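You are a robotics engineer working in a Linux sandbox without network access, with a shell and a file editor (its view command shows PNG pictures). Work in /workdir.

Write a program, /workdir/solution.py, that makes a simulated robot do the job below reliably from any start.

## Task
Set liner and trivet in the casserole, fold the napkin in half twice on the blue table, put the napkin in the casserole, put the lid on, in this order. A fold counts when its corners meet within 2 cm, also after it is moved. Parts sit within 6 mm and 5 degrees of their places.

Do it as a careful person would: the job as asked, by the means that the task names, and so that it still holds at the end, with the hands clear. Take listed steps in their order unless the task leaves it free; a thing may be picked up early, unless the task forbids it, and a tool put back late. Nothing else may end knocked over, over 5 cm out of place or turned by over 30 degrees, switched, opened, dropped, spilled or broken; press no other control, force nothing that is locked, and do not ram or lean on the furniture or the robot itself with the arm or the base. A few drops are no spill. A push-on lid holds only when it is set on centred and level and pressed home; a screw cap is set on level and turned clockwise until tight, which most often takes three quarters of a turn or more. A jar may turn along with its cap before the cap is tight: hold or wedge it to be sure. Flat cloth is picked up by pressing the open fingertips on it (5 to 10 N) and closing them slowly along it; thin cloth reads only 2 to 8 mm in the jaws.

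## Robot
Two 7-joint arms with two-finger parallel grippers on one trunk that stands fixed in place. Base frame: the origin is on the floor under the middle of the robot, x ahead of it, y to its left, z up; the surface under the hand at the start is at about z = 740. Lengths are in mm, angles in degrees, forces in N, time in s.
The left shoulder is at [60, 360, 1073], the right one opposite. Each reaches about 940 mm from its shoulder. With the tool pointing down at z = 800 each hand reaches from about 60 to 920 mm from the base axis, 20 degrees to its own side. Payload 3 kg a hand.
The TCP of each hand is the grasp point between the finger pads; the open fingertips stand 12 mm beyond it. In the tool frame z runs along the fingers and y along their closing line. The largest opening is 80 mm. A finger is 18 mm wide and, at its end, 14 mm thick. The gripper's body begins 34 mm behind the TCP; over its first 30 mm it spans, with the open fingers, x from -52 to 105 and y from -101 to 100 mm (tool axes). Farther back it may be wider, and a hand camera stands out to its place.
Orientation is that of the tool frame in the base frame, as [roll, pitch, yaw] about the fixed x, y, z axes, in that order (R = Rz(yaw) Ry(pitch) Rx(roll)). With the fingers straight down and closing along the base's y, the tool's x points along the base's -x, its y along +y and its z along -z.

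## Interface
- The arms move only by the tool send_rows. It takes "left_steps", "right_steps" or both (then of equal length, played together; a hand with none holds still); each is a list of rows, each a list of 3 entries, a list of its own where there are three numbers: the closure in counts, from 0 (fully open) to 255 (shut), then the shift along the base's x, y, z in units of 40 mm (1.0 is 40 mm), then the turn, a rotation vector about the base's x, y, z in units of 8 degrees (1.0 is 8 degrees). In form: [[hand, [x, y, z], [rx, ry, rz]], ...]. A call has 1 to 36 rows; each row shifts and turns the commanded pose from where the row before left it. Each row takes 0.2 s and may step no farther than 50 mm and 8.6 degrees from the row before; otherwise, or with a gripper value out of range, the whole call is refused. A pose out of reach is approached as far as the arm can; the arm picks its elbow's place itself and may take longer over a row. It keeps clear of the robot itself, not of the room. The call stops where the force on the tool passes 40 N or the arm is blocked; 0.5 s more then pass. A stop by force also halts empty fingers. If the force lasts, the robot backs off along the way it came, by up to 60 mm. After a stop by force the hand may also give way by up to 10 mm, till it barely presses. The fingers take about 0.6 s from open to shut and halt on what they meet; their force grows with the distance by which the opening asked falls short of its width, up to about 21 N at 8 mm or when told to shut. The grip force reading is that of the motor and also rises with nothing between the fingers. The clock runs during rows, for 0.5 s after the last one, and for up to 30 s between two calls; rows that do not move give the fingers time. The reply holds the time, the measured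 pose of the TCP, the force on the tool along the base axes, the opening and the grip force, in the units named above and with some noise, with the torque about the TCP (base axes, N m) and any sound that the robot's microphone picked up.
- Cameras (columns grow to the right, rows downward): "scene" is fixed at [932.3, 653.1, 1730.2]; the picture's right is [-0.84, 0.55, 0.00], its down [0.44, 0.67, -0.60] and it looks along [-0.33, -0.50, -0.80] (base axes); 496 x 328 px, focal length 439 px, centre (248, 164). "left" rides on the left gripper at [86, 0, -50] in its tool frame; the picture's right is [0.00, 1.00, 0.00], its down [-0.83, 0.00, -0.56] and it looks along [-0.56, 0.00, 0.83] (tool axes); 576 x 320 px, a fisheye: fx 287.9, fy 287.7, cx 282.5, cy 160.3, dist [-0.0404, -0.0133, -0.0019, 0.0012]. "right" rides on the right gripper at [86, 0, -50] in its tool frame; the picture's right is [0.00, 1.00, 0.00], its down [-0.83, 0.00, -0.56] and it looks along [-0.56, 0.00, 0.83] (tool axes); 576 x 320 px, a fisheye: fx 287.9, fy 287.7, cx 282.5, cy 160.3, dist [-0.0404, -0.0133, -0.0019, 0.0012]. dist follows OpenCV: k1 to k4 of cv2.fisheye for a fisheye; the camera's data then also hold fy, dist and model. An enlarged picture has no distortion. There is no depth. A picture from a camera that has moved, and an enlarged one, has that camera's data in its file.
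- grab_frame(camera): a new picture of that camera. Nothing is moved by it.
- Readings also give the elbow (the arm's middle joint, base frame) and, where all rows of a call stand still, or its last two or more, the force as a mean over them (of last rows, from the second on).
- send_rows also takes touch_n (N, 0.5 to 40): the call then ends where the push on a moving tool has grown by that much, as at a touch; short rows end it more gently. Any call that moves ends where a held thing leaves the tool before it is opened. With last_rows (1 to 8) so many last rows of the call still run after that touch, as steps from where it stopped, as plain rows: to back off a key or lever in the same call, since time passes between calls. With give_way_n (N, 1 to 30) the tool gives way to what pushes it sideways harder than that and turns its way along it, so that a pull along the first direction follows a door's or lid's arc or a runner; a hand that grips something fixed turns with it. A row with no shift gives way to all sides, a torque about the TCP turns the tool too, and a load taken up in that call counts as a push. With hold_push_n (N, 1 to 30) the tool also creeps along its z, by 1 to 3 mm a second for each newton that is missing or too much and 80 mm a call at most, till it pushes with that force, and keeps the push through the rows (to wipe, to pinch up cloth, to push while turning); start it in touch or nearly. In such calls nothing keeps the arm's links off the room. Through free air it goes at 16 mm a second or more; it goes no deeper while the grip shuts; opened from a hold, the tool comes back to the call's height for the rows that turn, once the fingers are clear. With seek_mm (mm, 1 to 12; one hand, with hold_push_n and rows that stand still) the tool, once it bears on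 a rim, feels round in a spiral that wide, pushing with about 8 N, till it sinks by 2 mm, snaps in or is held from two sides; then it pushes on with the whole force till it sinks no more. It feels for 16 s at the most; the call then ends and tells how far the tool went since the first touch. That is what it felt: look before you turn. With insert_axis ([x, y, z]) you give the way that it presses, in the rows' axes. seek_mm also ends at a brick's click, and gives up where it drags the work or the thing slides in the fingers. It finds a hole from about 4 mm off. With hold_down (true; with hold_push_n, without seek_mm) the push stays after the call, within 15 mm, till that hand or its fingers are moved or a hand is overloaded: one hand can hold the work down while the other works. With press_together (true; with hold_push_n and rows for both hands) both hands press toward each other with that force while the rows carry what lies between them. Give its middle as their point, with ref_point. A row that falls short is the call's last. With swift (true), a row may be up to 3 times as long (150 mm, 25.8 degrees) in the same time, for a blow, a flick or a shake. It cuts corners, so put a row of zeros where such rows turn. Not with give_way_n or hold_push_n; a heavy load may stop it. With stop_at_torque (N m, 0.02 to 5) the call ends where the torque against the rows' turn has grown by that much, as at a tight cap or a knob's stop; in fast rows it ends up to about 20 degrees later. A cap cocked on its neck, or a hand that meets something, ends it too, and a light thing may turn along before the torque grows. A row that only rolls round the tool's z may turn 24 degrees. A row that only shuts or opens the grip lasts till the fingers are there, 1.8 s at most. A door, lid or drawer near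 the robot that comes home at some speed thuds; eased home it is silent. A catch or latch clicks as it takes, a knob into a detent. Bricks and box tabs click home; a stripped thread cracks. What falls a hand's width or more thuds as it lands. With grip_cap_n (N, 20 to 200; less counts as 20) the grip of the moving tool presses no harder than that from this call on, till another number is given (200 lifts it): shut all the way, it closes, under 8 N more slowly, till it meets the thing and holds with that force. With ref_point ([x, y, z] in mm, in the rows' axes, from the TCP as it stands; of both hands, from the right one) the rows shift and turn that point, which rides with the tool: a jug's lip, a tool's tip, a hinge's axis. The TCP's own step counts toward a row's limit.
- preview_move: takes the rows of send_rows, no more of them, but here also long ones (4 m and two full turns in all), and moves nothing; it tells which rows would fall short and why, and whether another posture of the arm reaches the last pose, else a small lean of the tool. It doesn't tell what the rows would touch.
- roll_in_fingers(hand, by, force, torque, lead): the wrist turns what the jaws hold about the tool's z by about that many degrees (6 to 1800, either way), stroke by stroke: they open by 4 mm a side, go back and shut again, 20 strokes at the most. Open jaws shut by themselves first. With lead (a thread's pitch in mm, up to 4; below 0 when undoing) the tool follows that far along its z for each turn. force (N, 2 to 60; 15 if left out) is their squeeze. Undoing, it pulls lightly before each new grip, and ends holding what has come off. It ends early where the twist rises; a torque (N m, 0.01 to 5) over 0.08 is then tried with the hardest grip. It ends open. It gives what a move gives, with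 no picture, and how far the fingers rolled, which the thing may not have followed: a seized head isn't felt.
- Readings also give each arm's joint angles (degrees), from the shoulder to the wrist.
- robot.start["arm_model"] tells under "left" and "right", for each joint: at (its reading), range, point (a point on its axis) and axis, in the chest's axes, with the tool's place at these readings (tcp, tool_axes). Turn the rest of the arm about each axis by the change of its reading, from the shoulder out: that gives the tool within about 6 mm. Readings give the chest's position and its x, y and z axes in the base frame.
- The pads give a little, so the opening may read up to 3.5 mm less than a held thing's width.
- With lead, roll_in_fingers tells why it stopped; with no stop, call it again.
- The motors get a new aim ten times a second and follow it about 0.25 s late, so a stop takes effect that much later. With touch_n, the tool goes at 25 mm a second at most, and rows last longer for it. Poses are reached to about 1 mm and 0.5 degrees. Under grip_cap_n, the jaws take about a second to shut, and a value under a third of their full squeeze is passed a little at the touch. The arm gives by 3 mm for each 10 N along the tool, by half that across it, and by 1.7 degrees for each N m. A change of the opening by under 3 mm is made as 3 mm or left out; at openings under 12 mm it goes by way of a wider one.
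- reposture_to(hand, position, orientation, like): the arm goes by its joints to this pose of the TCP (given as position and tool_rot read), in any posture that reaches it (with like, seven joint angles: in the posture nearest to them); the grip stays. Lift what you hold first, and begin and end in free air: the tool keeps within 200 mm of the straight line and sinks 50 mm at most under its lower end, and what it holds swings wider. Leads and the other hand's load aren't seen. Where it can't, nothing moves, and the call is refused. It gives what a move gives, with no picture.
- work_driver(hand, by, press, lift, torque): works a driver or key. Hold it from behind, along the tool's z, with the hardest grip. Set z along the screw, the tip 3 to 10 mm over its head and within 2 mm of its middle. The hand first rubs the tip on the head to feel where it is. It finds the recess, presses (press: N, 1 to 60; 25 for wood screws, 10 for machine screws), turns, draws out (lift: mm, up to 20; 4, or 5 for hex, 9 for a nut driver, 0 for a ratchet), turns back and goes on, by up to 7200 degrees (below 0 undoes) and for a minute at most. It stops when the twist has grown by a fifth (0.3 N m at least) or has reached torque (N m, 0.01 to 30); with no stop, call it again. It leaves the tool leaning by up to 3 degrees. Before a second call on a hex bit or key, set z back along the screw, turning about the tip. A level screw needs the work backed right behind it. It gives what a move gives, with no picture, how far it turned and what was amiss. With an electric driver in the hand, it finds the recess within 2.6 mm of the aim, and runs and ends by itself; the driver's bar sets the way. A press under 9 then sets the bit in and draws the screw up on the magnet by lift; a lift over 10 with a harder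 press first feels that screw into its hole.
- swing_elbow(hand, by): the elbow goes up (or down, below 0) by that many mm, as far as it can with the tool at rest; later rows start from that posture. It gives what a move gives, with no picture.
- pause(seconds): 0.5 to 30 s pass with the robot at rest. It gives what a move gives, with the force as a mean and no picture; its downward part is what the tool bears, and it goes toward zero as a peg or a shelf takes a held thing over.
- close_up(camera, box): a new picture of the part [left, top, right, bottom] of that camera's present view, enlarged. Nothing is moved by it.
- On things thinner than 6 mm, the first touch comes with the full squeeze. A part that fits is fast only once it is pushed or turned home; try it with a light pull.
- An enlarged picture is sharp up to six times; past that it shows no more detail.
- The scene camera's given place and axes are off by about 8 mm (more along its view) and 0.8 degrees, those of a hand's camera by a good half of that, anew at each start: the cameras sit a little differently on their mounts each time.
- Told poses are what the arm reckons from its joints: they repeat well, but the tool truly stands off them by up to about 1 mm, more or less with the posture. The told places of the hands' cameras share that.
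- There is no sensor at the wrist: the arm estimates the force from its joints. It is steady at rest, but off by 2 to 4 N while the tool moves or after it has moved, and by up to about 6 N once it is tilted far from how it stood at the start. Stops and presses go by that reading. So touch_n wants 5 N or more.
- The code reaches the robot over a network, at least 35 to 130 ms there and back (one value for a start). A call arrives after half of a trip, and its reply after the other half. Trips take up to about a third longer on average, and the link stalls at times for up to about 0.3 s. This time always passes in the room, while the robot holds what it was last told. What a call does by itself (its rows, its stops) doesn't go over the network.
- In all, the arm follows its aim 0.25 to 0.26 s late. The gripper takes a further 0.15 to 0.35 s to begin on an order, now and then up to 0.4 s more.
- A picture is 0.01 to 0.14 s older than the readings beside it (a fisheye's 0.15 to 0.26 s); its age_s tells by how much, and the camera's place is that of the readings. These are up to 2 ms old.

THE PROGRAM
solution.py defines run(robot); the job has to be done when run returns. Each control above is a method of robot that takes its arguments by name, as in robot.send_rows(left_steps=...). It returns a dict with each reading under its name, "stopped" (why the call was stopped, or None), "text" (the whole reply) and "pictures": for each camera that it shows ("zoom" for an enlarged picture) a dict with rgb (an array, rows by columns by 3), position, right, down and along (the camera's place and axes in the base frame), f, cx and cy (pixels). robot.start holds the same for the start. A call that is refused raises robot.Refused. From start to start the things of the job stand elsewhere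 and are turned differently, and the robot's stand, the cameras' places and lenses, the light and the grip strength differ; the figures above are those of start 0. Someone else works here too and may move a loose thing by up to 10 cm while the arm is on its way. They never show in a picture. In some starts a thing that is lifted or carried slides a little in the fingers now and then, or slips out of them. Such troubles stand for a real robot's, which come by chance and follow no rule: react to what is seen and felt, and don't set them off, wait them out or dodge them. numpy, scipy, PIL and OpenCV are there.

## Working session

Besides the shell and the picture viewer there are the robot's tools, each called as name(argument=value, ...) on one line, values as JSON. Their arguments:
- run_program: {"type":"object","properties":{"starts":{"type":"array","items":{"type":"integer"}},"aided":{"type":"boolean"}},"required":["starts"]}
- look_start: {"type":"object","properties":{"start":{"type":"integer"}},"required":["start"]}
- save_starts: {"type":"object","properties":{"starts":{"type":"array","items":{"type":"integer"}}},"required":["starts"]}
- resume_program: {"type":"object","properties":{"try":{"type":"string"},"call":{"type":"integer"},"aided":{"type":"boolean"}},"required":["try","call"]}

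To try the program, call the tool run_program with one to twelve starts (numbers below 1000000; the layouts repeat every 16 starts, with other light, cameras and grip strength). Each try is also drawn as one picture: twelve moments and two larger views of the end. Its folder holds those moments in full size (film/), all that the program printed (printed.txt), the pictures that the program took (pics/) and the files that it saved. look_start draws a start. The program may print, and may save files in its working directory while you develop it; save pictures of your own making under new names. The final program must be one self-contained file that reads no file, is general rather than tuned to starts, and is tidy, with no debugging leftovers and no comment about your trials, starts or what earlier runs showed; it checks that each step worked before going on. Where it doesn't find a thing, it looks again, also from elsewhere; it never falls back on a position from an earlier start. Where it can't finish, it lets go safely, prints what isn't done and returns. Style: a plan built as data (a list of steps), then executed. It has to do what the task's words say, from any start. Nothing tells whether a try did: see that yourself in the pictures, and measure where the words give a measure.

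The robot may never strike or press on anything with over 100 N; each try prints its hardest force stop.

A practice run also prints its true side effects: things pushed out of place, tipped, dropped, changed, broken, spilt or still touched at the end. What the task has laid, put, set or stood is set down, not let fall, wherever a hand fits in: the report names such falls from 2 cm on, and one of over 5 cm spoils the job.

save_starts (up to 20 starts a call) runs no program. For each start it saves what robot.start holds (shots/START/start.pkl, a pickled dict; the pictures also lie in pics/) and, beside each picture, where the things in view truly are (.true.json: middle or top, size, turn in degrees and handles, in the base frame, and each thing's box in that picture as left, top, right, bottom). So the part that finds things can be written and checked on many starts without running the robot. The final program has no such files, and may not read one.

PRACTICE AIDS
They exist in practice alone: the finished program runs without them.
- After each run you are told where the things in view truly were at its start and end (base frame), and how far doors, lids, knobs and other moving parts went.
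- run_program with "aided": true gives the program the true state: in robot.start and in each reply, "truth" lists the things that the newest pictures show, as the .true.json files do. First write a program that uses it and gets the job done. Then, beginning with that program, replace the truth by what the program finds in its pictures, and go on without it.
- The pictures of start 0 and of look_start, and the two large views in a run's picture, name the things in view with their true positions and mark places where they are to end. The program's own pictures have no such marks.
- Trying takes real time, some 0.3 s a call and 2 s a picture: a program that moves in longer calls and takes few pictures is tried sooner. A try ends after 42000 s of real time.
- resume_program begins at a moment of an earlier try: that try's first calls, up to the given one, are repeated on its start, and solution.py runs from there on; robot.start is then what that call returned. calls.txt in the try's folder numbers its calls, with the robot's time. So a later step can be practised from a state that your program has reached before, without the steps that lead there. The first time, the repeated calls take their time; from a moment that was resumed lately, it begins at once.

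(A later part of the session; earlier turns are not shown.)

```bash
cd /workdir; ls; ls dev dev/src runs; cat dev/src/a_motion.py
```

```text
__pycache__
dev
pics
runs
shots
solution.py
start0
dev:
all_left.png
all_right.png
all_scene.png
base.py
cam.py
counter
exp13.py
last.sh
m.png
m2.png
meas.py
mont.py
out.sh
src
sum.py

dev/src:
a_motion.py
x_exp.py
x_run.py
x_run25.py

runs:
002_start0
003_start0
004_start0
004_start1
004_start2
005_start1
006_start1
007_start1
007_start17
007_start33
008_start1
008_start17
008_start33
008_start49
009_start12
009_start28
010_start12
010_start28
010_start44
010_start60
010_start76
010_start92
011_start12
012_start12
012_start28
012_start44
012_start60
013_start12
013_start28
014_start28
015_start12
016_start3
016_start7
017_start3
017_start7
018_start24
018_start8
019_start3
020_start7
021_start12
021_start14
021_start24
021_start25
021_start28
021_start30
021_start8
021_start9
022_start12
022_start14
022_start24
022_start25
022_start28
022_start30
022_start40
022_start41
022_start44
022_start46
022_start8
022_start9
023_start12
023_start14
023_start24
023_start25
023_start28
023_start30
023_start40
023_start41
023_start44
023_start46
023_start8
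023_start9
024_start12
024_start14
024_start24
024_start25
024_start28
024_start30
024_start40
024_start41
024_start44
024_start46
024_start8
024_start9
025_start12
025_start14
025_start24
025_start25
025_start28
025_start30
025_start40
025_start41
025_start44
025_start46
025_start8
025_start9
026_start12
026_start14
026_start24
026_start25
026_start28
026_start30
026_start40
026_start41
026_start44
026_start46
026_start8
026_start9
"""Line a casserole with liner and trivet, fold a napkin twice, lay it in and put the lid on.

Lengths are in mm and angles in degrees, in the robot's base frame.
"""
from collections import namedtuple

import cv2
import numpy as np
from scipy import ndimage
from scipy.optimize import least_squares
from scipy.spatial.transform import Rotation

HANDS = ('left', 'right')
SIDE = {'left': 1, 'right': -1}
TABLE_Z = 740.0
FINGERTIP = 12.0
UP = np.array([0.0, 0.0, 1.0])
TOOL_DOWN = np.diag([-1.0, 1.0, -1.0])


class Trouble(Exception):
    """A step did not go as it should."""


# ---------------------------------------------------------------- geometry

def turn(axis, angle):
    return Rotation.from_rotvec(np.asarray(axis, float) * angle, degrees=True).as_matrix()


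def heading(angle):
    return np.array([np.cos(np.radians(angle)), np.sin(np.radians(angle)), 0.0])


def bearing(vector):
    return np.degrees(np.arctan2(vector[1], vector[0]))


def at(point, z):
    return np.array([point[0], point[1], z], float)


def apart(a, b):
    """Distance in the table's plane."""
    return np.linalg.norm(np.asarray(a)[..., :2] - np.asarray(b)[..., :2], axis=-1)


def tool(yaw, lean=0.0, tilt=0.0):
    """Fingers down; lean moves the wrist to the camera's side, tilt along the closing line."""
    return turn(UP, yaw) @ turn([1, 0, 0], -tilt) @ turn([0, 1, 0], -lean) @ TOOL_DOWN


def yaw_of(hand, rot):
    """The tool's yaw, within the range that this hand's wrist can turn through."""
    middle = -SIDE[hand] * 65
    return middle + (bearing(rot[:, 1]) - 90 - middle + 180) % 360 - 180


def shoulder(hand):
    return np.array([60.0, SIDE[hand] * 360.0, 1073.0])


def reach_left(hand, position, rot):
    """How much farther the arm could stretch with the tool in this pose."""
    axis = rot[:, 2]
    arm = position - 207 * axis - shoulder(hand)
    along = arm @ axis
    across = np.sqrt((arm ** 2).sum(-1) - along ** 2) - 88
    return 715 - np.hypot(along, across)


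class Pair(namedtuple('Pair', 'x y z line gap lean tilt skew', defaults=[0, 0, 0])):
    """Both hands back to back on one crease.

    line is the bearing from the right hand to the left one. Cloth is drawn toward
    line + 90, and tilt lets the wrists lead that way.
    """

    @property
    def ahead(self):
        return heading(self.line + 90)

    def shifted(self, ahead=0.0, up=0.0, **changes):
        x, y, z = np.array(self[:3]) + self.ahead * ahead + UP * up
        return self._replace(x=x, y=y, z=z, **changes)

    def poses(self):
        half = heading(self.line) * self.gap / 2
        return {'left': (np.array(self[:3]) + half, tool(self.line - 180, self.lean + self.skew, -self.tilt)),
                'right': (np.array(self[:3]) - half, tool(self.line, self.lean - self.skew, self.tilt))}


# ---------------------------------------------------------------- motion

class Arms:
    """Moves the hands by poses and tells where a move did not end as asked."""

    def __init__(self, robot):
        self.robot = robot
        self.state = robot.start
        self.closure = dict.fromkeys(HANDS, 0)

    def pose(self, hand):
        rot = Rotation.from_euler('xyz', self.state[hand + '_tool_rot'], degrees=True)
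        return np.array(self.state[hand + '_position'], float), rot.as_matrix()

    def width(self, hand):
        return self.state[hand + '_grip_width']

    def set_opening(self, hand, opening):
        self.closure[hand] = int(round(255 * (1 - opening / 80)))

    def send(self, rows, **options):
        self.state = self.robot.send_rows(**{h + '_steps': r for h, r in rows.items()}, **options)
        return self.state['stopped']

    def still_row(self, hand):
        return [self.closure[hand], [0, 0, 0], [0, 0, 0]]

    def grip(self, hands, opening):
        for hand in hands:
            self.set_opening(hand, opening)
        self.send({hand: [self.still_row(hand)] * 5 for hand in hands})

    def miss(self, entry):
        """How far the hands are from the poses of entry, a degree counting as 1.5 mm."""
        misses = []
        for hand, (position, rot) in entry.items():
            now, now_rot = self.pose(hand)
            twist = np.degrees(Rotation.from_matrix(rot @ now_rot.T).magnitude())
            misses += [np.linalg.norm(position - now), 1.5 * twist]
        return max(misses)

    def rows_through(self, path):
        rows = {}
        for hand in path[0]:
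            poses = [self.pose(hand)] + [entry[hand] for entry in path]
            rows[hand] = []
            for (p0, r0), (p1, r1) in zip(poses, poses[1:]):
                spin = Rotation.from_matrix(r1 @ r0.T).as_rotvec(degrees=True)
                count = int(max(np.linalg.norm(p1 - p0) / 49, np.linalg.norm(spin) / 8.5)) + 1
                row = [self.closure[hand], ((p1 - p0) / 40 / count).tolist(), (spin / 8 / count).tolist()]
                rows[hand] += [row] * count
        length = max(map(len, rows.values()))
        return {hand: (r + [self.still_row(hand)] * length)[:min(length, 36)] for hand, r in rows.items()}

    def follow(self, path, **options):
        """Plays the entries {hand: pose} of path, one a row; returns why it stopped, if it did."""
        shortfalls = 0
        while path:
            part = path[:34]
            stopped = self.send(self.rows_through(part), **options)
            if stopped and 'other arm' not in stopped:
                return stopped
            misses = [self.miss(entry) for entry in part]
            if misses[-1] < 4.5:
                path = path[34:]
                continue
            shortfalls += 1
            if shortfalls > 6:
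                return 'a hand cannot get to its pose'
            path = path[min(np.argmin(misses), len(part) - 1):]
        return None

    def line_to(self, goals, step):
        legs, count = {}, 1
        for hand, (position, rot) in goals.items():
            start, start_rot = self.pose(hand)
            yaw = yaw_of(hand, rot) - yaw_of(hand, start_rot)
            rest = Rotation.from_matrix(turn(UP, -yaw) @ rot @ start_rot.T).as_rotvec(degrees=True)
            legs[hand] = start, start_rot, position - start, yaw, rest
            count = max(count, np.linalg.norm(position - start) / step,
                        (abs(yaw) + np.linalg.norm(rest)) / 8)
        return [{hand: (start + shift * s, turn(UP, yaw * s) @ turn(rest, s) @ start_rot)
                 for hand, (start, start_rot, shift, yaw, rest) in legs.items()}
                for s in np.linspace(0, 1, int(np.ceil(count)) + 1)[1:]]

    def move_all(self, goals, step=30.0, **options):
        stopped = self.follow(self.line_to(goals, step), **options)
        if stopped:
            raise Trouble(stopped)

    def move(self, hand, position, rot=None, step=30.0, **options):
        self.move_all({hand: (position, self.pose(hand)[1] if rot is None else rot)}, step, **options)

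    def raise_to(self, hand, z, step=20.0):
        position = self.pose(hand)[0]
        if position[2] < z - 1:
            self.move(hand, at(position, z), step=step)

    def feel_down(self, hand, z, force=6.0):
        """Lowers the hand to z or till it touches, and returns the height that it got to."""
        position, rot = self.pose(hand)
        self.follow(self.line_to({hand: (at(position, z), rot)}, 10.0), touch_n=force)
        return self.pose(hand)[0][2]

    def move_pair(self, keys, step=8.0):
        """Takes both hands through the given Pairs, the first of which is where they stand."""
        path = []
        for a, b in zip(keys, keys[1:]):
            change = np.subtract(b, a)
            swing = np.radians(abs(change[3])) * a.gap / 2
            count = max(1, (np.linalg.norm(change[:3]) + swing) / step, np.abs(change[[3, 5, 6, 7]]).sum() / 4)
            path += [Pair(*(np.array(a) + change * s)).poses()
                     for s in np.linspace(0, 1, int(np.ceil(count)) + 1)[1:]]
        stopped = self.follow(path)
        if stopped:
            raise Trouble(stopped)

    def pinch(self, hands, opening, push):
        """Presses the open fingertips on cloth and closes them slowly along it."""
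        self.send({hand: [self.still_row(hand)] * 3 for hand in hands}, hold_push_n=push)
        rows = {hand: [] for hand in hands}
        for width in [*np.arange(opening - 4, 12, -4), 0, 0, 0]:
            for hand in hands:
                self.set_opening(hand, width)
                rows[hand].append(self.still_row(hand))
        self.send(rows, hold_push_n=push)
        level = np.mean([self.pose(hand)[0][2] for hand in hands])
        self.send({hand: [[255, [0, 0, 0.1], [0, 0, 0]]] * 2 for hand in hands})
        return level
```

```bash
cd /workdir; cat dev/src/x_exp.py
```

```text
import time
def variant(V):
    f = '/workdir/dev/counter'
    import fcntl
    with open(f, 'r+') as o:
        fcntl.flock(o, fcntl.LOCK_EX); k = int(o.read()); o.seek(0); o.write(str(k + 1)); o.flush()
    print('V', *['%s=%s' % i for i in V[k % len(V)].items()])
    return V[k % len(V)]
CAM = np.array([86.0, 0, -50])
BODY = np.array([[x, y, -34] for x in (-52, 35) for y in (-101, -50, 0, 50, 101)] + [[x, y, -34] for x in (70, 105) for y in (-45, 0, 45)], float)
class X:
    def __init__(s, robot):
        s.r = robot; s.a = Arms(robot); s.T = {}
        s.take(robot.start)
        send = s.a.send
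        def logged(rows, **o):
            st = send(rows, **o); t = s.a.state
            if st and 'changed by as much' not in st and 'other arm' not in st: print('   STOP', t['t'], st[16:60])
            for line in t['text'].split('\n'):
                if 'out of reach' in line and 'other arm' not in line: print('   SHORT t', t['t'], line[:5], line[58:150])
            return st
        s.a.send = logged
    def take(s, r):
        for t in r['truth']:
            if 'centre' in t: s.T[t['name']] = t
            elif t['name'] == 'blue table': s.edge = t['top'][0] - 350
    def snap(s, cam):
        s.take(s.r.grab_frame(camera=cam))
    def c(s, n): return np.array(s.T[n]['centre'], float)
    def look(s, h, xy, z, yaw, height=330, off=(0, 0, 0)):
        for k in range(6):
            R = tool(yaw - SIDE[h] * 30 * k, -28)
            p = at(xy, z + height) + off - R @ CAM
            if reach_left(h, p, R) > 15: break
        s.a.raise_to(h, 900)
        s.a.move(h, p, R, 40); s.r.pause(seconds=0.5); s.snap(h)
    def park(s, h):
        s.a.raise_to(h, 950)
        s.a.move(h, np.array([330, SIDE[h] * 500, 1080.]), tool(yaw_of(h, s.a.pose(h)[1]).clip(-90, 90)), 40)
    def show(s, *names):
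        for n in names: print('  TRUE', n, s.T[n]['centre'], 'tilt', s.T[n].get('tilt'))
    def rel(s, tag, d, cam='left'):
        s.snap(cam); t = s.T['napkin']
        C = np.array(t['own_corners']); e = np.array([-d[1], d[0], 0]); q = C - C.mean(0)
        sp = max(np.linalg.norm(a - b) for a in C for b in C)
        print(' %-7s w%.1f/%.1f spread %2.0f al %s lat %s z %s top %d open %.2f' % (tag, s.a.width('left'), s.a.width('right'), sp, (q @ d).round().astype(int), (q @ e).round().astype(int), (C[:, 2] - 740).astype(int), t['top_z'] - 740, t['lies_open']))
        return C
    def rigid(s):
        a = s.a
        s.snap('scene')
        s.park('left')
        for yaw, hh, off in ((0, 330, (0, 0, 0)), (90, 330, (0, 0, 0)), (170, 330, (0, 0, 0)), (170, 230, (0, 100, 0)), (60, 230, (60, -60, 0))):
            s.look('right', s.c('casserole'), 796, yaw, hh, np.array(off))
        for h, name, rr, zg, tilt, bear in (('right', 'steel liner', 108.5, 783, 0, 180), ('left', 'steel trivet', 102, 757.5, 12, 90)):
            o = 'left' if h == 'right' else 'right'; out = heading(bear) * rr
            if h == 'left':
                for yaw, hh, off in ((-170, 330, (0, 0, 0)), (-170, 230, (0, -100, 0)), (-60, 230, (60, 60, 0)), (-90, 330, (0, 0, 0))):
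                    s.look('left', s.c(name), 760, yaw, hh, np.array(off))
            for attempt in range(4):
                a.set_opening(h, 80)
                s.look(h, s.c(name), zg, bear - 90)
                R = tool(bear - 90, 0, tilt); a.set_opening(h, 33)
                for _ in range(3):
                    c = s.c(name); a.move(h, at(c + out, zg + 55), R); s.r.pause(seconds=0.5); s.snap(h)
                    if apart(c, s.c(name)) < 2: break
                    print('MOVED', name, c, s.c(name), a.state['t'])
                z = a.feel_down(h, zg); a.grip([h], 0)
                print(name, 'gripped at', z, a.width(h), a.state[h + '_gripper_force'])
                try:
                    a.raise_to(h, zg + 30, 5); a.raise_to(h, 880, 12)
                    k = s.c('casserole')
                    a.move(h, at(k + out, 880), tool(bear - 90), 20); s.watch(o, k)
                    if apart(k, s.c('casserole')) > 2:
                        print('MOVED casserole', k, s.c('casserole'), a.state['t']); k = s.c('casserole')
                        a.move(h, at(k + out, 880), None, 20); s.watch(o, k)
                    err = at(s.c(name) - k, 0); print(' in hand', err, s.T[name]['tilt'])
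                    a.move(h, at(k + out - err, 880 - 20)); s.watch(o, k)
                    z = a.feel_down(h, 795); s.snap(o); print(' touch at', z); s.show(name)
                    a.grip([h], 12 if h == 'right' else 17); a.raise_to(h, 900); a.set_opening(h, 80)
                    s.park(h if h == 'left' else o)
                    s.look('right', k, 800, 90); s.show(name, 'casserole')
                    break
                except Trouble as e:
                    print('TROUBLE', e, a.state['t'], a.pose(h)[0], a.width(h), a.state['text'][-700:-200]); s.snap(h); s.show(name); s.park(o)
            s.park('right')
    def watch(s, o, k):
        s.a.set_opening(o, 80)
        s.a.move(o, at(k + [0, SIDE[o] * 220, 0], 1080), tool(-90 * SIDE[o]), 40); s.r.pause(seconds=0.5); s.snap(o)
    # ---- planning
    def room(s, spots, cloth, pairs):
        """least margin for each spot"""
        k, l = s.c('casserole'), s.c('casserole lid')
        P = spots[:, None] + cloth[None]
        m = [(apart(P, k) - 124).min(1), (apart(P, l) - 120).min(1), (P[..., 0] - s.edge).min(1) + 15]
        for pr in pairs:
            for h, (p, R) in pr.poses().items():
                m.append(reach_left(h, spots + p, R))
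                B = spots[:, None] + (p + BODY @ R.T)[None]
                m.append(np.where(B[..., 2] < 812, apart(B, k) - 124, 999).min(1))
                m.append(np.where(B[..., 2] < 796, apart(B, l) - 20, 999).min(1))
        return np.min(m, 0)
    def best(s, cloth, pairs, near):
        g = np.array([[x, y, 0.] for x in range(400, 800, 5) for y in range(-150, 450, 5)])
        m = s.room(g, cloth, pairs)
        i = np.argmax(np.minimum(m, 35) - 0.03 * apart(g, near))
        return g[i], m[i]
    def rect(s, line, across, a0, a1):
        return np.array([heading(line) * u + heading(line + 90) * v for u in np.linspace(-across / 2, across / 2, 7) for v in np.linspace(a0, a1, 5)])
    def over(s, pr, w):
        a = s.a
        for h in HANDS: a.set_opening(h, w)
        far = pr._replace(gap=max(pr.gap, 210), z=880)
        a.move_all(far.poses())
        a.move_pair([far, pr._replace(gap=max(pr.gap, 150), z=835)], 15)
        a.move_pair([pr._replace(gap=max(pr.gap, 150), z=835), pr._replace(z=800), pr._replace(z=pr.z + 16)], 6)
    def jaws(s, ws, push, hs=HANDS, creep=False):
        a = s.a; rows = {h: [] for h in hs}
        for i, w in enumerate(ws):
            for h in hs:
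                a.set_opening(h, w); r = a.still_row(h)
                if creep: r[2] = [0, 0, 0.01 * (-1) ** i]
                rows[h].append(r)
        a.send(rows, hold_push_n=push)
    def squeeze(s, w, push, step=4, creep=False):
        a = s.a
        a.move_all({h: (at(a.pose(h)[0], 759), a.pose(h)[1]) for h in HANDS}, 4)
        s.jaws([w] * 8, push)
        s.jaws([*np.arange(w - step, 12 if not creep else 0, -step), 0, 0, 0] + [0] * 3 * creep, push, creep=creep)
        return np.mean([a.pose(h)[0][2] for h in HANDS])
    def unload(s):
        s.a.send({h: [[s.a.closure[h], [0, 0, 0.1], [0, 0, 0]]] * 2 for h in HANDS})
    def pinch(s, pr, w, push, step=4, creep=False):
        s.over(pr, w); z = s.squeeze(w, push, step, creep); s.unload()
        return pr._replace(z=z)
    def slide(s, h, p, yaw, d):
        a = s.a; a.set_opening(h, 30); R = tool(yaw)
        a.move(h, at(p, 850), R); a.move(h, at(p, 770), R); a.feel_down(h, 745, 5)
        n = int(np.ceil(np.linalg.norm(d) / 5))
        a.send({h: [a.still_row(h)] * 2 + [[a.closure[h], (d / n / 40).tolist(), [0, 0, 0]]] * n}, hold_push_n=6)
        a.raise_to(h, 800, 10); a.set_opening(h, 80)
    def C(s): return np.array(s.T['napkin']['own_corners'])
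    def release(s, pr, sg=1, w=28):
        a = s.a
        a.grip(HANDS, w)
        up = pr.shifted(15 * sg, 40)
        a.move_pair([pr, up]); a.move_pair([up, up._replace(z=900, tilt=0, gap=pr.gap + 100)], 25)
        for h in HANDS: a.set_opening(h, 80)
    def view(s, c):
        a = s.a
        a.move('right', np.array([450, -300, 1000.]), tool(90), 40)
        s.look('left', c, 740, -90, 380)
    def fold1(s, v):
        a = s.a
        s.look('left', s.c('napkin'), 740, -90, 380)
        C = np.array(s.T['napkin']['own_corners']); c = at(C.mean(0), 0); line = bearing(C[3] + C[0] - C[2] - C[1])
        pr = Pair(0, 0, 754, line, 170, 0, 0)
        cloth = s.rect(line, 240, -120, 120)
        if s.room(c[None], cloth, [pr])[0] < 8:
            e = heading(line)
            ds = np.arange(0, 90, 5); m = s.room(c + ds[:, None] * e, cloth, [pr]); dd = ds[np.argmax(np.minimum(m, 15))]
            print('drag', dd, m.max())
            a.set_opening('left', 80); R = tool(line - 180)
            a.move('left', at(c + e * 100, 850), R); a.move('left', at(c + e * 100, 775), R); a.feel_down('left', 745, 5)
            a.send({'left': [a.still_row('left')] * 2 + [[0, (e * 5 / 40).tolist(), [0, 0, 0]]] * int(dd / 5)}, hold_push_n=6)
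            a.raise_to('left', 800, 10)
            s.look('left', s.c('napkin'), 740, -90, 380)
            C0 = C; C = np.array(s.T['napkin']['own_corners']); c = at(C.mean(0), 0); line = bearing(C[3] + C[0] - C[2] - C[1])
            
        sides = lambda C: np.linalg.norm(C - np.roll(C, 1, 0), axis=1).round()
        print(' sides', sides(C), end=' ')
        u = heading(line - 90); s.slide('left', C[2] - u * 45 + heading(line) * 28, line - 180, u * v['pull'])
        s.look('left', s.c('napkin'), 740, -90, 380); C0 = C; C = s.C(); c = at(C.mean(0), 0); line = bearing(C[3] + C[0] - C[2] - C[1])
        print('->', sides(C), 'moved', ((C - C0) @ u).round(), 'top', s.T['napkin']['top_z'] - 740)
        best = None
        for sg in (1,):
            end = Pair(0, 0, 759 + 7 * (v['tilt1'] > 0), 45, 166, 0, v['tilt1']).shifted(45 * sg); start = end.shifted(-155 * sg, 120)
            spot, m = s.best(s.rect(45, 262, -112 * sg, 66 * sg), [end, start, Pair(0, 0, 754, 135, 100, 8, 0)], c)
            pass
            if best is None or m > best[1] + 5: best = spot, m, sg, end, start
        spot, m, sg, end, start = best
        mv = lambda p: p._replace(x=p.x + spot[0], y=p.y + spot[1])
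        end, start = mv(end), mv(start)
        pr = s.pinch(Pair(c[0], c[1], 754, line, 170, 0, 0), v['w1'], 9, v['step1'])
        s.snap('left'); s.snap('right'); print(' pinched', a.width('left'), a.width('right'), ((s.C() - C) @ heading(line - 90)).round(), end=' ')
        p0 = pr.shifted(0, 5, gap=166)
        a.move_pair([p0, p0.shifted(0, 120), start], 10)
        a.move_pair([start, end], 10)
        s.release(end, sg)
        s.view(spot)
        C = np.array(s.T['napkin']['own_corners']); print('ERR1 al', (np.array([C[2] - C[1], C[3] - C[0]]) @ heading(135)).round(), 'lat', (np.array([C[2] - C[1], C[3] - C[0]]) @ heading(45)).round())
        return heading(135) * sg
    def fold2(s, d1, v):
        a = s.a
        C = np.array(s.T['napkin']['own_corners'])
        e = at(C[3] + C[0] - C[2] - C[1], 0); line = bearing(e) + 90
        d1 = heading(line) * np.sign(heading(line) @ d1)
        c = at(C.mean(0), 0) + d1 * 64
        end = Pair(0, 0, 754 + v['low'], 80, v['gap'] - 2, v['lean'], v['tilt']).shifted(45)
        start = end.shifted(-170)._replace(z=880); mid = end.shifted(-50)._replace(z=784)
        spot, m = s.best(s.rect(80, 134, -128, 100), [end, start, mid, end.shifted(10, tilt=0)], c)
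        mv = lambda p: p._replace(x=p.x + spot[0], y=p.y + spot[1])
        end, start, mid = mv(end), mv(start), mv(mid)
        pr = s.pinch(Pair(c[0], c[1], 755, line, v['gap'], v['lean'], 0).shifted(-v['off']), v['w'], 10)
        s.snap('left'); s.snap('right')
        print(' gathered', np.abs((np.array(s.T['napkin']['own_corners']) - C) @ e / np.linalg.norm(e)).round(), a.width('left'), a.width('right'), pr.z)
        p0 = pr.shifted(0, 5, gap=v['gap'] - 2)
        a.move_pair([p0, p0.shifted(0, 120), start], 10); s.rel('hang', end.ahead)
        a.move_pair([start, mid, end], 7); s.rel('laid', end.ahead)
        s.release(end); s.view(spot); s.rel('free', end.ahead)
        return end
    def stow(s, end, v):
        a = s.a; d = end.ahead; floor = v['floor']
        t = s.T['napkin']; K = np.array(t['corners']); C = np.array(t['own_corners'])
        ax = [at(K[1] - K[0], 0), at(K[2] - K[1], 0)]; u = max(ax, key=lambda q: abs(q @ d) / np.linalg.norm(q)); u = u / np.linalg.norm(u) * np.sign(u @ d)
        line = bearing(u) - 90; line = (line + 90) % 360 - 90; c = K.mean(0); L = np.ptp(K @ u)
        print(' square', round(L), round(np.ptp(K @ heading(line))), 'apex from release', round((c - np.array(end[:3])) @ u + L / 2))
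        base = Pair(c[0], c[1], 760, line, v['gap'], v['lean'], 0)
        if v['mode'] == 'crease': sg = 1; pr = base.shifted(L / 2 + v['a'] - v['rw'] / 2); hang = 112; fin_at = 45
        else: sg = -1; pr = base.shifted((C @ u).max() - c @ u + v['a']); hang = 130 - v['a'] - v['rw'] / 2; fin_at = hang - 62 + 8
        pr = s.pinch(pr, v['rw'], v['rpush'])
        C2 = s.rel('regrip', d); s.snap('right'); print('   moved', ((C2 - C) @ u).round(), pr.z)
        k = s.c('casserole')
        p0 = pr.shifted(0, 5, gap=v['gap'] - 2); p1 = p0.shifted(-20 * sg)._replace(z=floor + 45 + 12 + hang + 20)
        mid = Pair(k[0], k[1], floor + 12 + v['clow'], 72, v['gap'] - 2, v['lean'], 0)
        fin = mid.shifted(sg * fin_at, tilt=sg * v['ctilt'])
        top = mid.shifted(-sg * 68)._replace(z=p1.z)
        a.move_pair([p0, p0.shifted(-20 * sg, hang), p1], 10); s.rel('hang', d); s.snap('right')
        a.move_pair([p1, top], 15)
        low = top._replace(z=floor + 12 + hang + 2)
        a.move_pair([top, low, fin.shifted(-25 * sg, 10), fin], 7); s.rel('laid', mid.ahead); s.snap('right')
        s.release(fin, sg)
        s.park('left'); s.look('right', k, 800, 90); C = s.rel('in', mid.ahead, 'right'); print('  centre off', round((s.c('napkin') - k) @ mid.ahead * sg))
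    def lid(s):
        a = s.a
        l = s.c('casserole lid'); h = 'left' if l[1] > 0 else 'right'
        if h == 'left': s.park('right')
        az = bearing(l - shoulder(h)); yaw = az - 180 * SIDE[h]
        s.look(h, l, 750, yaw)
        for lean in range(0, 50, 2):
            R = tool(yaw, -lean)
            if reach_left(h, at(l, 776), R) > 12: break
        print('lid', h, yaw, lean)
        a.set_opening(h, 70)
        a.move(h, at(l, 850), R); s.snap(h); l = s.c('casserole lid'); a.move(h, at(l, 815), R); s.snap(h)
        z = a.feel_down(h, 765); print(' touch', z); a.raise_to(h, z + 3); s.snap(h)
        a.grip([h], 0); print(' width', a.width(h)); s.snap(h)
        a.raise_to(h, 810, 5); s.snap(h); s.show('casserole lid'); a.raise_to(h, 880, 10)
        k = s.c('casserole'); az2 = bearing(k - shoulder(h))
        a.move(h, at(k, 880), turn(UP, az2 - az) @ R, 15); s.watch('left' if h == 'right' else 'right', k); s.show('casserole lid', 'casserole')
        z2 = a.feel_down(h, 815); print(' touch', z2 - z); s.snap(h)
        a.grip([h], 70); a.raise_to(h, 900); s.park('left'); s.look('right', k, 800, 90); s.show('casserole lid', 'casserole')
BASE = dict(floor=748, gap=100, lean=8, w=44, off=0, tilt=22, low=12, roff=0, rw=50, rpush=7, clow=28, ctilt=15, cend=45)
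```

```bash
cd /workdir; cat dev/src/x_run25.py; cat dev/cam.py dev/mont.py
```

```text
class Y(X):
    def fold1(s, v):
        a = s.a
        s.look('left', s.c('napkin'), 740, -90, 380)
        C = s.C(); c = at(C.mean(0), 0); line = bearing(C[3] + C[0] - C[2] - C[1])
        pr = Pair(0, 0, 754, line, 170, 0, 0)
        cloth = s.rect(line, 240, -120, 120)
        if s.room(c[None], cloth, [pr])[0] < 8:
            e = heading(line)
            ds = np.arange(0, 90, 5); m = s.room(c + ds[:, None] * e, cloth, [pr]); dd = ds[np.argmax(np.minimum(m, 15))]
            a.set_opening('left', 80); R = tool(line - 180)
            a.move('left', at(c + e * 100, 850), R); a.move('left', at(c + e * 100, 775), R); a.feel_down('left', 745, 5)
            a.send({'left': [a.still_row('left')] * 2 + [[0, (e * 5 / 40).tolist(), [0, 0, 0]]] * int(dd / 5)}, hold_push_n=6)
            a.raise_to('left', 800, 10)
            s.look('left', s.c('napkin'), 740, -90, 380)
            C = s.C(); c = at(C.mean(0), 0); line = bearing(C[3] + C[0] - C[2] - C[1])
        end = Pair(0, 0, 759 + 7 * (v['tilt1'] > 0), 45, 166, 0, v['tilt1']).shifted(45); start = end.shifted(-155, 120)
        spot, m = s.best(s.rect(45, 262, -112, 66), [end, start, Pair(0, 0, 754, 135, 100, 8, 0)], c)
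        mv = lambda p: p._replace(x=p.x + spot[0], y=p.y + spot[1])
        end, start = mv(end), mv(start)
        pr = s.pinch(Pair(c[0], c[1], 754, line, 170, 0, 0).shifted(-v['off1']), v['w1'], 8, 4)
        s.snap('left'); s.snap('right'); print(' pinched', a.width('left'), a.width('right'), ((s.C() - C) @ heading(line - 90)).round(), end=' ')
        p0 = pr.shifted(0, 5, gap=166)
        a.move_pair([p0, p0.shifted(0, 120), start], 10)
        a.move_pair([start, end], 10)
        s.release(end); s.snap('left'); s.snap('right')
        C = s.C(); print('ERR1 al', (np.array([C[2] - C[1], C[3] - C[0]]) @ heading(135)).round(), 'lat', (np.array([C[2] - C[1], C[3] - C[0]]) @ heading(45)).round(), 'top', s.T['napkin']['top_z'] - 740)
    def rel(s, tag, d, cam='left'):
        s.snap(cam); t = s.T['napkin']
        C = s.C()[[2, 1, 0, 3]]; e = np.array([-d[1], d[0], 0]); q = C - C.mean(0)
        sp = max(np.linalg.norm(a - b) for a in C for b in C)
        print(' %-6s w%.1f/%.1f S%2.0f al%s lat%s top%d' % (tag, s.a.width('left'), s.a.width('right'), sp, (q @ d).round().astype(int), (q @ e).round().astype(int), t['top_z'] - 740))
        return C
    def fold2(s, v):
        a = s.a
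        for k, off in enumerate((0, -3, 3, 0)):
            C = s.C(); e = at(C[3] + C[0] - C[2] - C[1], 0); e /= np.linalg.norm(e); line = bearing(e) + 90
            c = at(C.mean(0), 0) + heading(line) * 64
            pr = Pair(c[0], c[1], 755, line, v['gap'], v['lean'], 0).shifted(-v['off'] - off)
            if k == 0: s.over(pr, v['w'])
            else:
                for h in HANDS: a.set_opening(h, v['w'])
                a.move_all(pr._replace(z=785).poses(), 4)
            z = s.squeeze(v['w'], v['push'], 4); s.snap('left'); s.snap('right'); ws = a.width('left'), a.width('right')
            print(' gathered', np.abs((s.C() - C) @ e).round()[[2, 1, 0, 3]], ws)
            if max(ws) < 7 and np.abs((s.C() - C) @ e).min() > 8: break
            s.jaws([*np.arange(14, v['w'] + 3, 4)], v['push'])
            s.unload(); a.move_all(pr._replace(z=790).poses(), 6); s.snap('right')
        else: raise Trouble('no pinch')
        s.unload(); pr = pr._replace(z=z)
        end = Pair(0, 0, 754 + v['low'], 80, v['gap'] - 2, v['lean'], v['tilt']).shifted(45)
        start = end.shifted(-170)._replace(z=882); mid = end.shifted(-50)._replace(z=784)
        spot, m = s.best(s.rect(80, 134, -128, 100), [end, start, mid, end.shifted(10, tilt=0)], c)
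        mv = lambda p: p._replace(x=p.x + spot[0], y=p.y + spot[1])
        end, start, mid = mv(end), mv(start), mv(mid)
        p0 = pr.shifted(0, 5, gap=v['gap'] - 2)
        a.move_pair([p0, p0.shifted(0, 122), start], 10)
        a.move_pair([start, mid, end], 7)
        s.rel('fold2', end.ahead)
        return end, spot
    def both(s, ws, shift=(0, 0, 0), **o):
        a = s.a; rows = {h: [] for h in HANDS}
        for w in ws:
            for h in HANDS:
                a.set_opening(h, w); rows[h].append([a.closure[h], (np.array(shift, float) / len(ws) / 40).tolist(), [0, 0, 0]])
        a.send(rows, **o)
    def zoom(s):
        s.r.pause(seconds=0.5)
        for h in HANDS: s.r.close_up(camera=h, box=[170, 160, 400, 320])
    def nose(s, d):
        K = np.array(s.T['napkin']['corners'])
        ax = [at(K[1] - K[0], 0), at(K[2] - K[1], 0)]; u = max(ax, key=lambda q: abs(q @ d) / np.linalg.norm(q)); u = u / np.linalg.norm(u) * np.sign(u @ d)
        return K.mean(0) + u * np.ptp(K @ u) / 2, (bearing(u) - 90 + 90) % 360 - 90, np.ptp(K @ u)
    def scoop(s, pr, v):
        a = s.a; d = pr.ahead
        a.grip(HANDS, 44); up = pr.shifted(10)._replace(z=795); a.move_pair([pr, up]); s.zoom(); s.rel('free', d)
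        n, line, L = s.nose(d); t = np.radians(v['st']); d = heading(line + 90)
        c = d * np.cos(t) - UP * np.sin(t); z = -d * np.sin(t) - UP * np.cos(t)
        def hands(ahead, rise, w):
            p = at(n, 742 + 14 * np.sin(t) + rise) + d * ahead - c * w / 2 - 12 * z
            return Pair(*p, line, pr.gap, pr.lean, v['st'])
        W = 60
        for h in HANDS: a.set_opening(h, W)
        g = hands(6, 0, W); a.move_pair([up, g._replace(z=795), g], 5)
        b, h = v['b'], v['h']
        g2 = hands(-5 - b, h, W); a.move_pair([g, hands(-5, 0, W), g2], 3); s.zoom()
        g3 = hands(-5 - b - 8, h, 4)
        s.both([54, 48, 42, 36, 30, 24, 18, 12, 0, 0], np.subtract(g3[:3], g2[:3])); s.both([0] * 3)
        s.zoom(); s.rel('scoop', d)
        return g3
    def lay(s, pr, hang, k, floor, line, clow, ctilt):
        a = s.a
        p1 = pr.shifted(-70, tilt=0)._replace(z=floor + 12 + hang + 65)
        mid = Pair(k[0], k[1], floor + 12 + clow, line, pr.gap, pr.lean, 0)
        fin = mid.shifted(48, tilt=ctilt)
        top = mid.shifted(-68)._replace(z=p1.z)
        a.move_pair([pr, pr.shifted(-10, 20), p1._replace(z=885), p1], 10)
        a.move_pair([p1, top], 15)
        low = top._replace(z=floor + 12 + hang + 4)
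        a.move_pair([top, low, fin.shifted(-25, 10), fin], 7); s.rel('laid', mid.ahead)
        s.release(fin)
        return mid
def run(robot):
    x = Y(robot); a = x.a
    v = dict(BASE, off1=0, off=0, w1=38, w=38, push=8, **variant([dict(k=k, tilt1=(0, 22)[k // 6], st=(8, 16)[k % 2], b=(6, 10, 14)[k % 3], h=(6, 12, 18)[k % 3]) for k in range(12)]))
    x.snap('scene')
    try:
        a.move('right', np.array([450, -300, 1000.]), tool(90), 40)
        x.fold1(v)
        end, spot = x.fold2(v)
        pr = x.scoop(end, v)
        k = x.c('casserole'); d = x.lay(pr, 120, k, 757, 72, 24, 15).ahead
        x.park('left'); x.look('right', k, 800, 90); x.rel('in', d, 'right'); print('  centre off', round((x.c('napkin') - k) @ d))
    except Trouble as e:
        import traceback; print(traceback.format_exc().split('\n')[1:7:3], 'TROUBLE', str(e)[:80])
import json,cv2,numpy as np
def load(path):
    d=json.load(open(path[:-4]+'.json')); d={k:(np.array(v) if isinstance(v,list) else v) for k,v in d.items()}
    d['rgb']=cv2.imread(path)[:,:,::-1].copy(); return d
def axes(c): return np.array([c['right'],c['down'],c['along']])
def project(c,P):
    q=(np.asarray(P,float)-c['position'])@axes(c).T
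    if c.get('model')=='fisheye':
        r=np.hypot(q[...,0],q[...,1]); th=np.arctan2(r,q[...,2]); k=c['dist']
        td=th*(1+k[0]*th**2+k[1]*th**4+k[2]*th**6+k[3]*th**8); s=td/np.maximum(r,1e-9)
    else: s=1/q[...,2]
    return np.stack([c['cx']+c['f']*q[...,0]*s,c['cy']+c.get('fy',c['f'])*q[...,1]*s],-1)
def topview(c,ctr,z,half,res):
    g=np.arange(-half,half,res)
    X,Y=np.meshgrid(ctr[0]-g,ctr[1]-g,indexing='ij')
    uv=project(c,np.stack([X,Y,np.full_like(X,z)],-1)).astype(np.float32)-0.5
    return cv2.remap(c['rgb'],uv[...,0],uv[...,1],cv2.INTER_CUBIC)
def polar(c,ctr,z,r0,r1,res=0.1):
    a=np.radians(np.arange(0,360,0.5)); r=np.arange(r0,r1,res)
    P=np.stack([ctr[0]+r[:,None]*np.cos(a),ctr[1]+r[:,None]*np.sin(a),np.full((len(r),len(a)),z)],-1)
    uv=project(c,P).astype(np.float32)-0.5
    return cv2.remap(c['rgb'],uv[...,0],uv[...,1],cv2.INTER_CUBIC)
import sys,cv2,numpy as np
def mont(files,out,cols=3,scale=1.0,flip=False):
    ims=[cv2.imread(f) for f in files]
    if flip: ims=[cv2.rotate(i,cv2.ROTATE_180) for i in ims]
    ims=[cv2.resize(i,None,fx=scale,fy=scale,interpolation=cv2.INTER_CUBIC if scale>1 else cv2.INTER_AREA) for i in ims]
    H=max(i.shape[0] for i in ims);W=max(i.shape[1] for i in ims)
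    rows=(len(ims)+cols-1)//cols
    M=np.zeros((rows*H,cols*W,3),np.uint8)
    for k,(i,f) in enumerate(zip(ims,files)):
        y,x=k//cols*H,k%cols*W
        M[y:y+i.shape[0],x:x+i.shape[1]]=i
        cv2.putText(M,f.split('/')[-1][:-4],(x+3,y+14),0,0.45,(0,255,255),1)
    cv2.imwrite(out,M)
if __name__=='__main__':
    a=sys.argv[1:]
    mont(a[3:],a[0],int(a[1]),abs(float(a[2])),float(a[2])<0)
```

```bash
cd /workdir; ls runs/017_start3/pics runs/020_start7/pics runs/025_start8/pics runs/022_start8/pics | head -230; ls shots/0 shots/0/pics; cat shots/0/pics/000_scene.true.json | head -c 3500; cat start0/pics/000_left.json
```

```text
runs/017_start3/pics:
000_left.json
000_left.png
000_right.json
000_right.png
000_scene.json
000_scene.png
001_scene.json
001_scene.png
006_right.json
006_right.png
009_right.json
009_right.png
013_right.json
013_right.png
016_right.json
016_right.png
020_right.json
020_right.png
023_right.json
023_right.png
027_right.json
027_right.png
038_left.json
038_left.png
042_left.json
042_left.png
045_left.json
045_left.png
052_right.json
052_right.png
057_left.json
057_left.png
061_left.json
061_left.png
065_left.json
065_left.png
068_left.json
068_left.png
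072_left.json
072_left.png
076_left.json
076_left.png
086_right.json
086_right.png
091_right.json
091_right.png
093_right.json
093_right.png
102_right.json
102_right.png
107_left.json
107_left.png
118_left.json
118_left.png
139_left.json
139_left.png

runs/020_start7/pics:
140_scene.json
140_scene.png
141_left.json
141_left.png
150_left.json
150_left.png
151_right.json
151_right.png
154_left.json
154_left.png
156_left.json
156_left.png
164_left.json
164_left.png
165_left.json
165_left.png
175_left.json
175_left.png
176_right.json
176_right.png
178_left.json
178_left.png
180_left.json
180_left.png
181_right.json
181_right.png
184_left.json
184_left.png
186_left.json
186_left.png
195_right.json
195_right.png
196_right.json
196_right.png
200_left.json
200_left.png
203_left.json
203_left.png
205_left.json
205_left.png
208_left.json
208_left.png
210_left.json
210_left.png
212_left.json
212_left.png

runs/022_start8/pics:
000_left.json
000_left.png
000_right.json
000_right.png
000_scene.json
000_scene.png
001_scene.json
001_scene.png
006_left.json
006_left.png
017_left.json
017_left.png
028_left.json
028_left.png
040_left.json
040_left.png
041_right.json
041_right.png
053_left.json
053_left.png
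065_left.json
065_left.png
066_right.json
066_right.png
070_right.json
070_right.png
079_left.json
079_left.png
080_right.json
080_right.png
084_right.json
084_right.png
092_left.json
092_left.png
093_right.json
093_right.png
097_right.json
097_right.png
105_left.json
105_left.png
106_right.json
106_right.png
110_right.json
110_right.png
117_left.json
117_left.png
118_right.json
118_right.png
123_right.json
123_right.png
130_left.json
130_left.png
131_right.json
131_right.png
135_right.json
135_right.png

runs/025_start8/pics:
000_left.json
000_left.png
000_right.json
000_right.png
000_scene.json
000_scene.png
001_scene.json
001_scene.png
006_left.json
006_left.png
017_left.json
017_left.png
028_left.json
028_left.png
029_right.json
029_right.png
037_left.json
037_left.png
038_right.json
038_right.png
048_left.json
048_left.png
049_right.json
049_right.png
055_left.json
055_left.png
059_zoom.json
059_zoom.png
060_zoom.json
060_zoom.png
061_left.json
061_left.png
066_zoom.json
066_zoom.png
067_zoom.json
067_zoom.png
072_zoom.json
072_zoom.png
073_zoom.json
073_zoom.png
074_left.json
074_left.png
080_left.json
080_left.png
090_right.json
090_right.png
091_right.json
091_right.png
shots/0:
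pics
start.pkl

shots/0/pics:
000_left.json
000_left.png
000_left.true.json
000_right.json
000_right.png
000_right.true.json
000_scene.json
000_scene.png
000_scene.true.json
{"time_s": 0.0, "things": [{"name": "casserole", "centre": [498.0, -149.0, 768.0], "size": [248.0, 248.0, 56.0], "yaw": -96.0, "tilt": 0, "foot_top_z": [740.0, 796.0], "box": [183, 76, 267, 146]}, {"name": "steel liner", "centre": [669.0, -461.0, 767.0], "size": [232.0, 232.0, 54.0], "yaw": -122.0, "tilt": 0, "foot_top_z": [740.0, 794.0], "handles": [[576.0, -402.0, 780.0]], "box": [92, 43, 166, 102]}, {"name": "steel trivet", "centre": [554.0, 423.0, 750.0], "size": [210.0, 210.0, 20.0], "yaw": 29.0, "tilt": 0, "foot_top_z": [740.0, 760.0], "handles": [[605.0, 333.0, 754.0]], "box": [286, 233, 376, 319]}, {"name": "napkin", "centre": [500.0, 133.0, 741.0], "corners": [[632.0, 8.0, 743.0], [626.0, 267.0, 742.0], [367.0, 257.0, 741.0], [380.0, -2.0, 742.0]], "top_z": 747.0, "own_corners": [[367.0, 257.0, 741.0], [380.0, -2.0, 742.0], [632.0, 8.0, 743.0], [626.0, 267.0, 742.0]], "lies_open": 1.0, "box": [214, 132, 344, 241]}, {"name": "blue table", "top": [700.0, 0.0, 740.0], "size": [1280.0, 700.0], "yaw": -90.0}, {"name": "casserole", "top": [498.0, -149.0, 756.0], "size": [160.0, 160.0], "yaw": -96.0}, {"name": "casserole lid", "centre": [856.0, 51.0, 763.0], "size": [240.0, 240.0, 46.0], "yaw": -134.0, "tilt": 0, "foot_top_z": [740.0, 786.0], "handles": [[856.0, 51.0, 778.0]], "box": [99, 180, 193, 264]}]}{"position": [440.6, 180.6, 1138.6], "right": [0.0019, 1.0, -0.0003], "down": [0.8265, -0.0014, 0.5629], "along": [0.5629, -0.0014, -0.8265], "f": 287.9, "cx": 282.5, "cy": 160.3, "fy": 287.7, "dist": [-0.0404, -0.0133, -0.0019, 0.0012], "model": "fisheye", "age_s": 0.198}
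```

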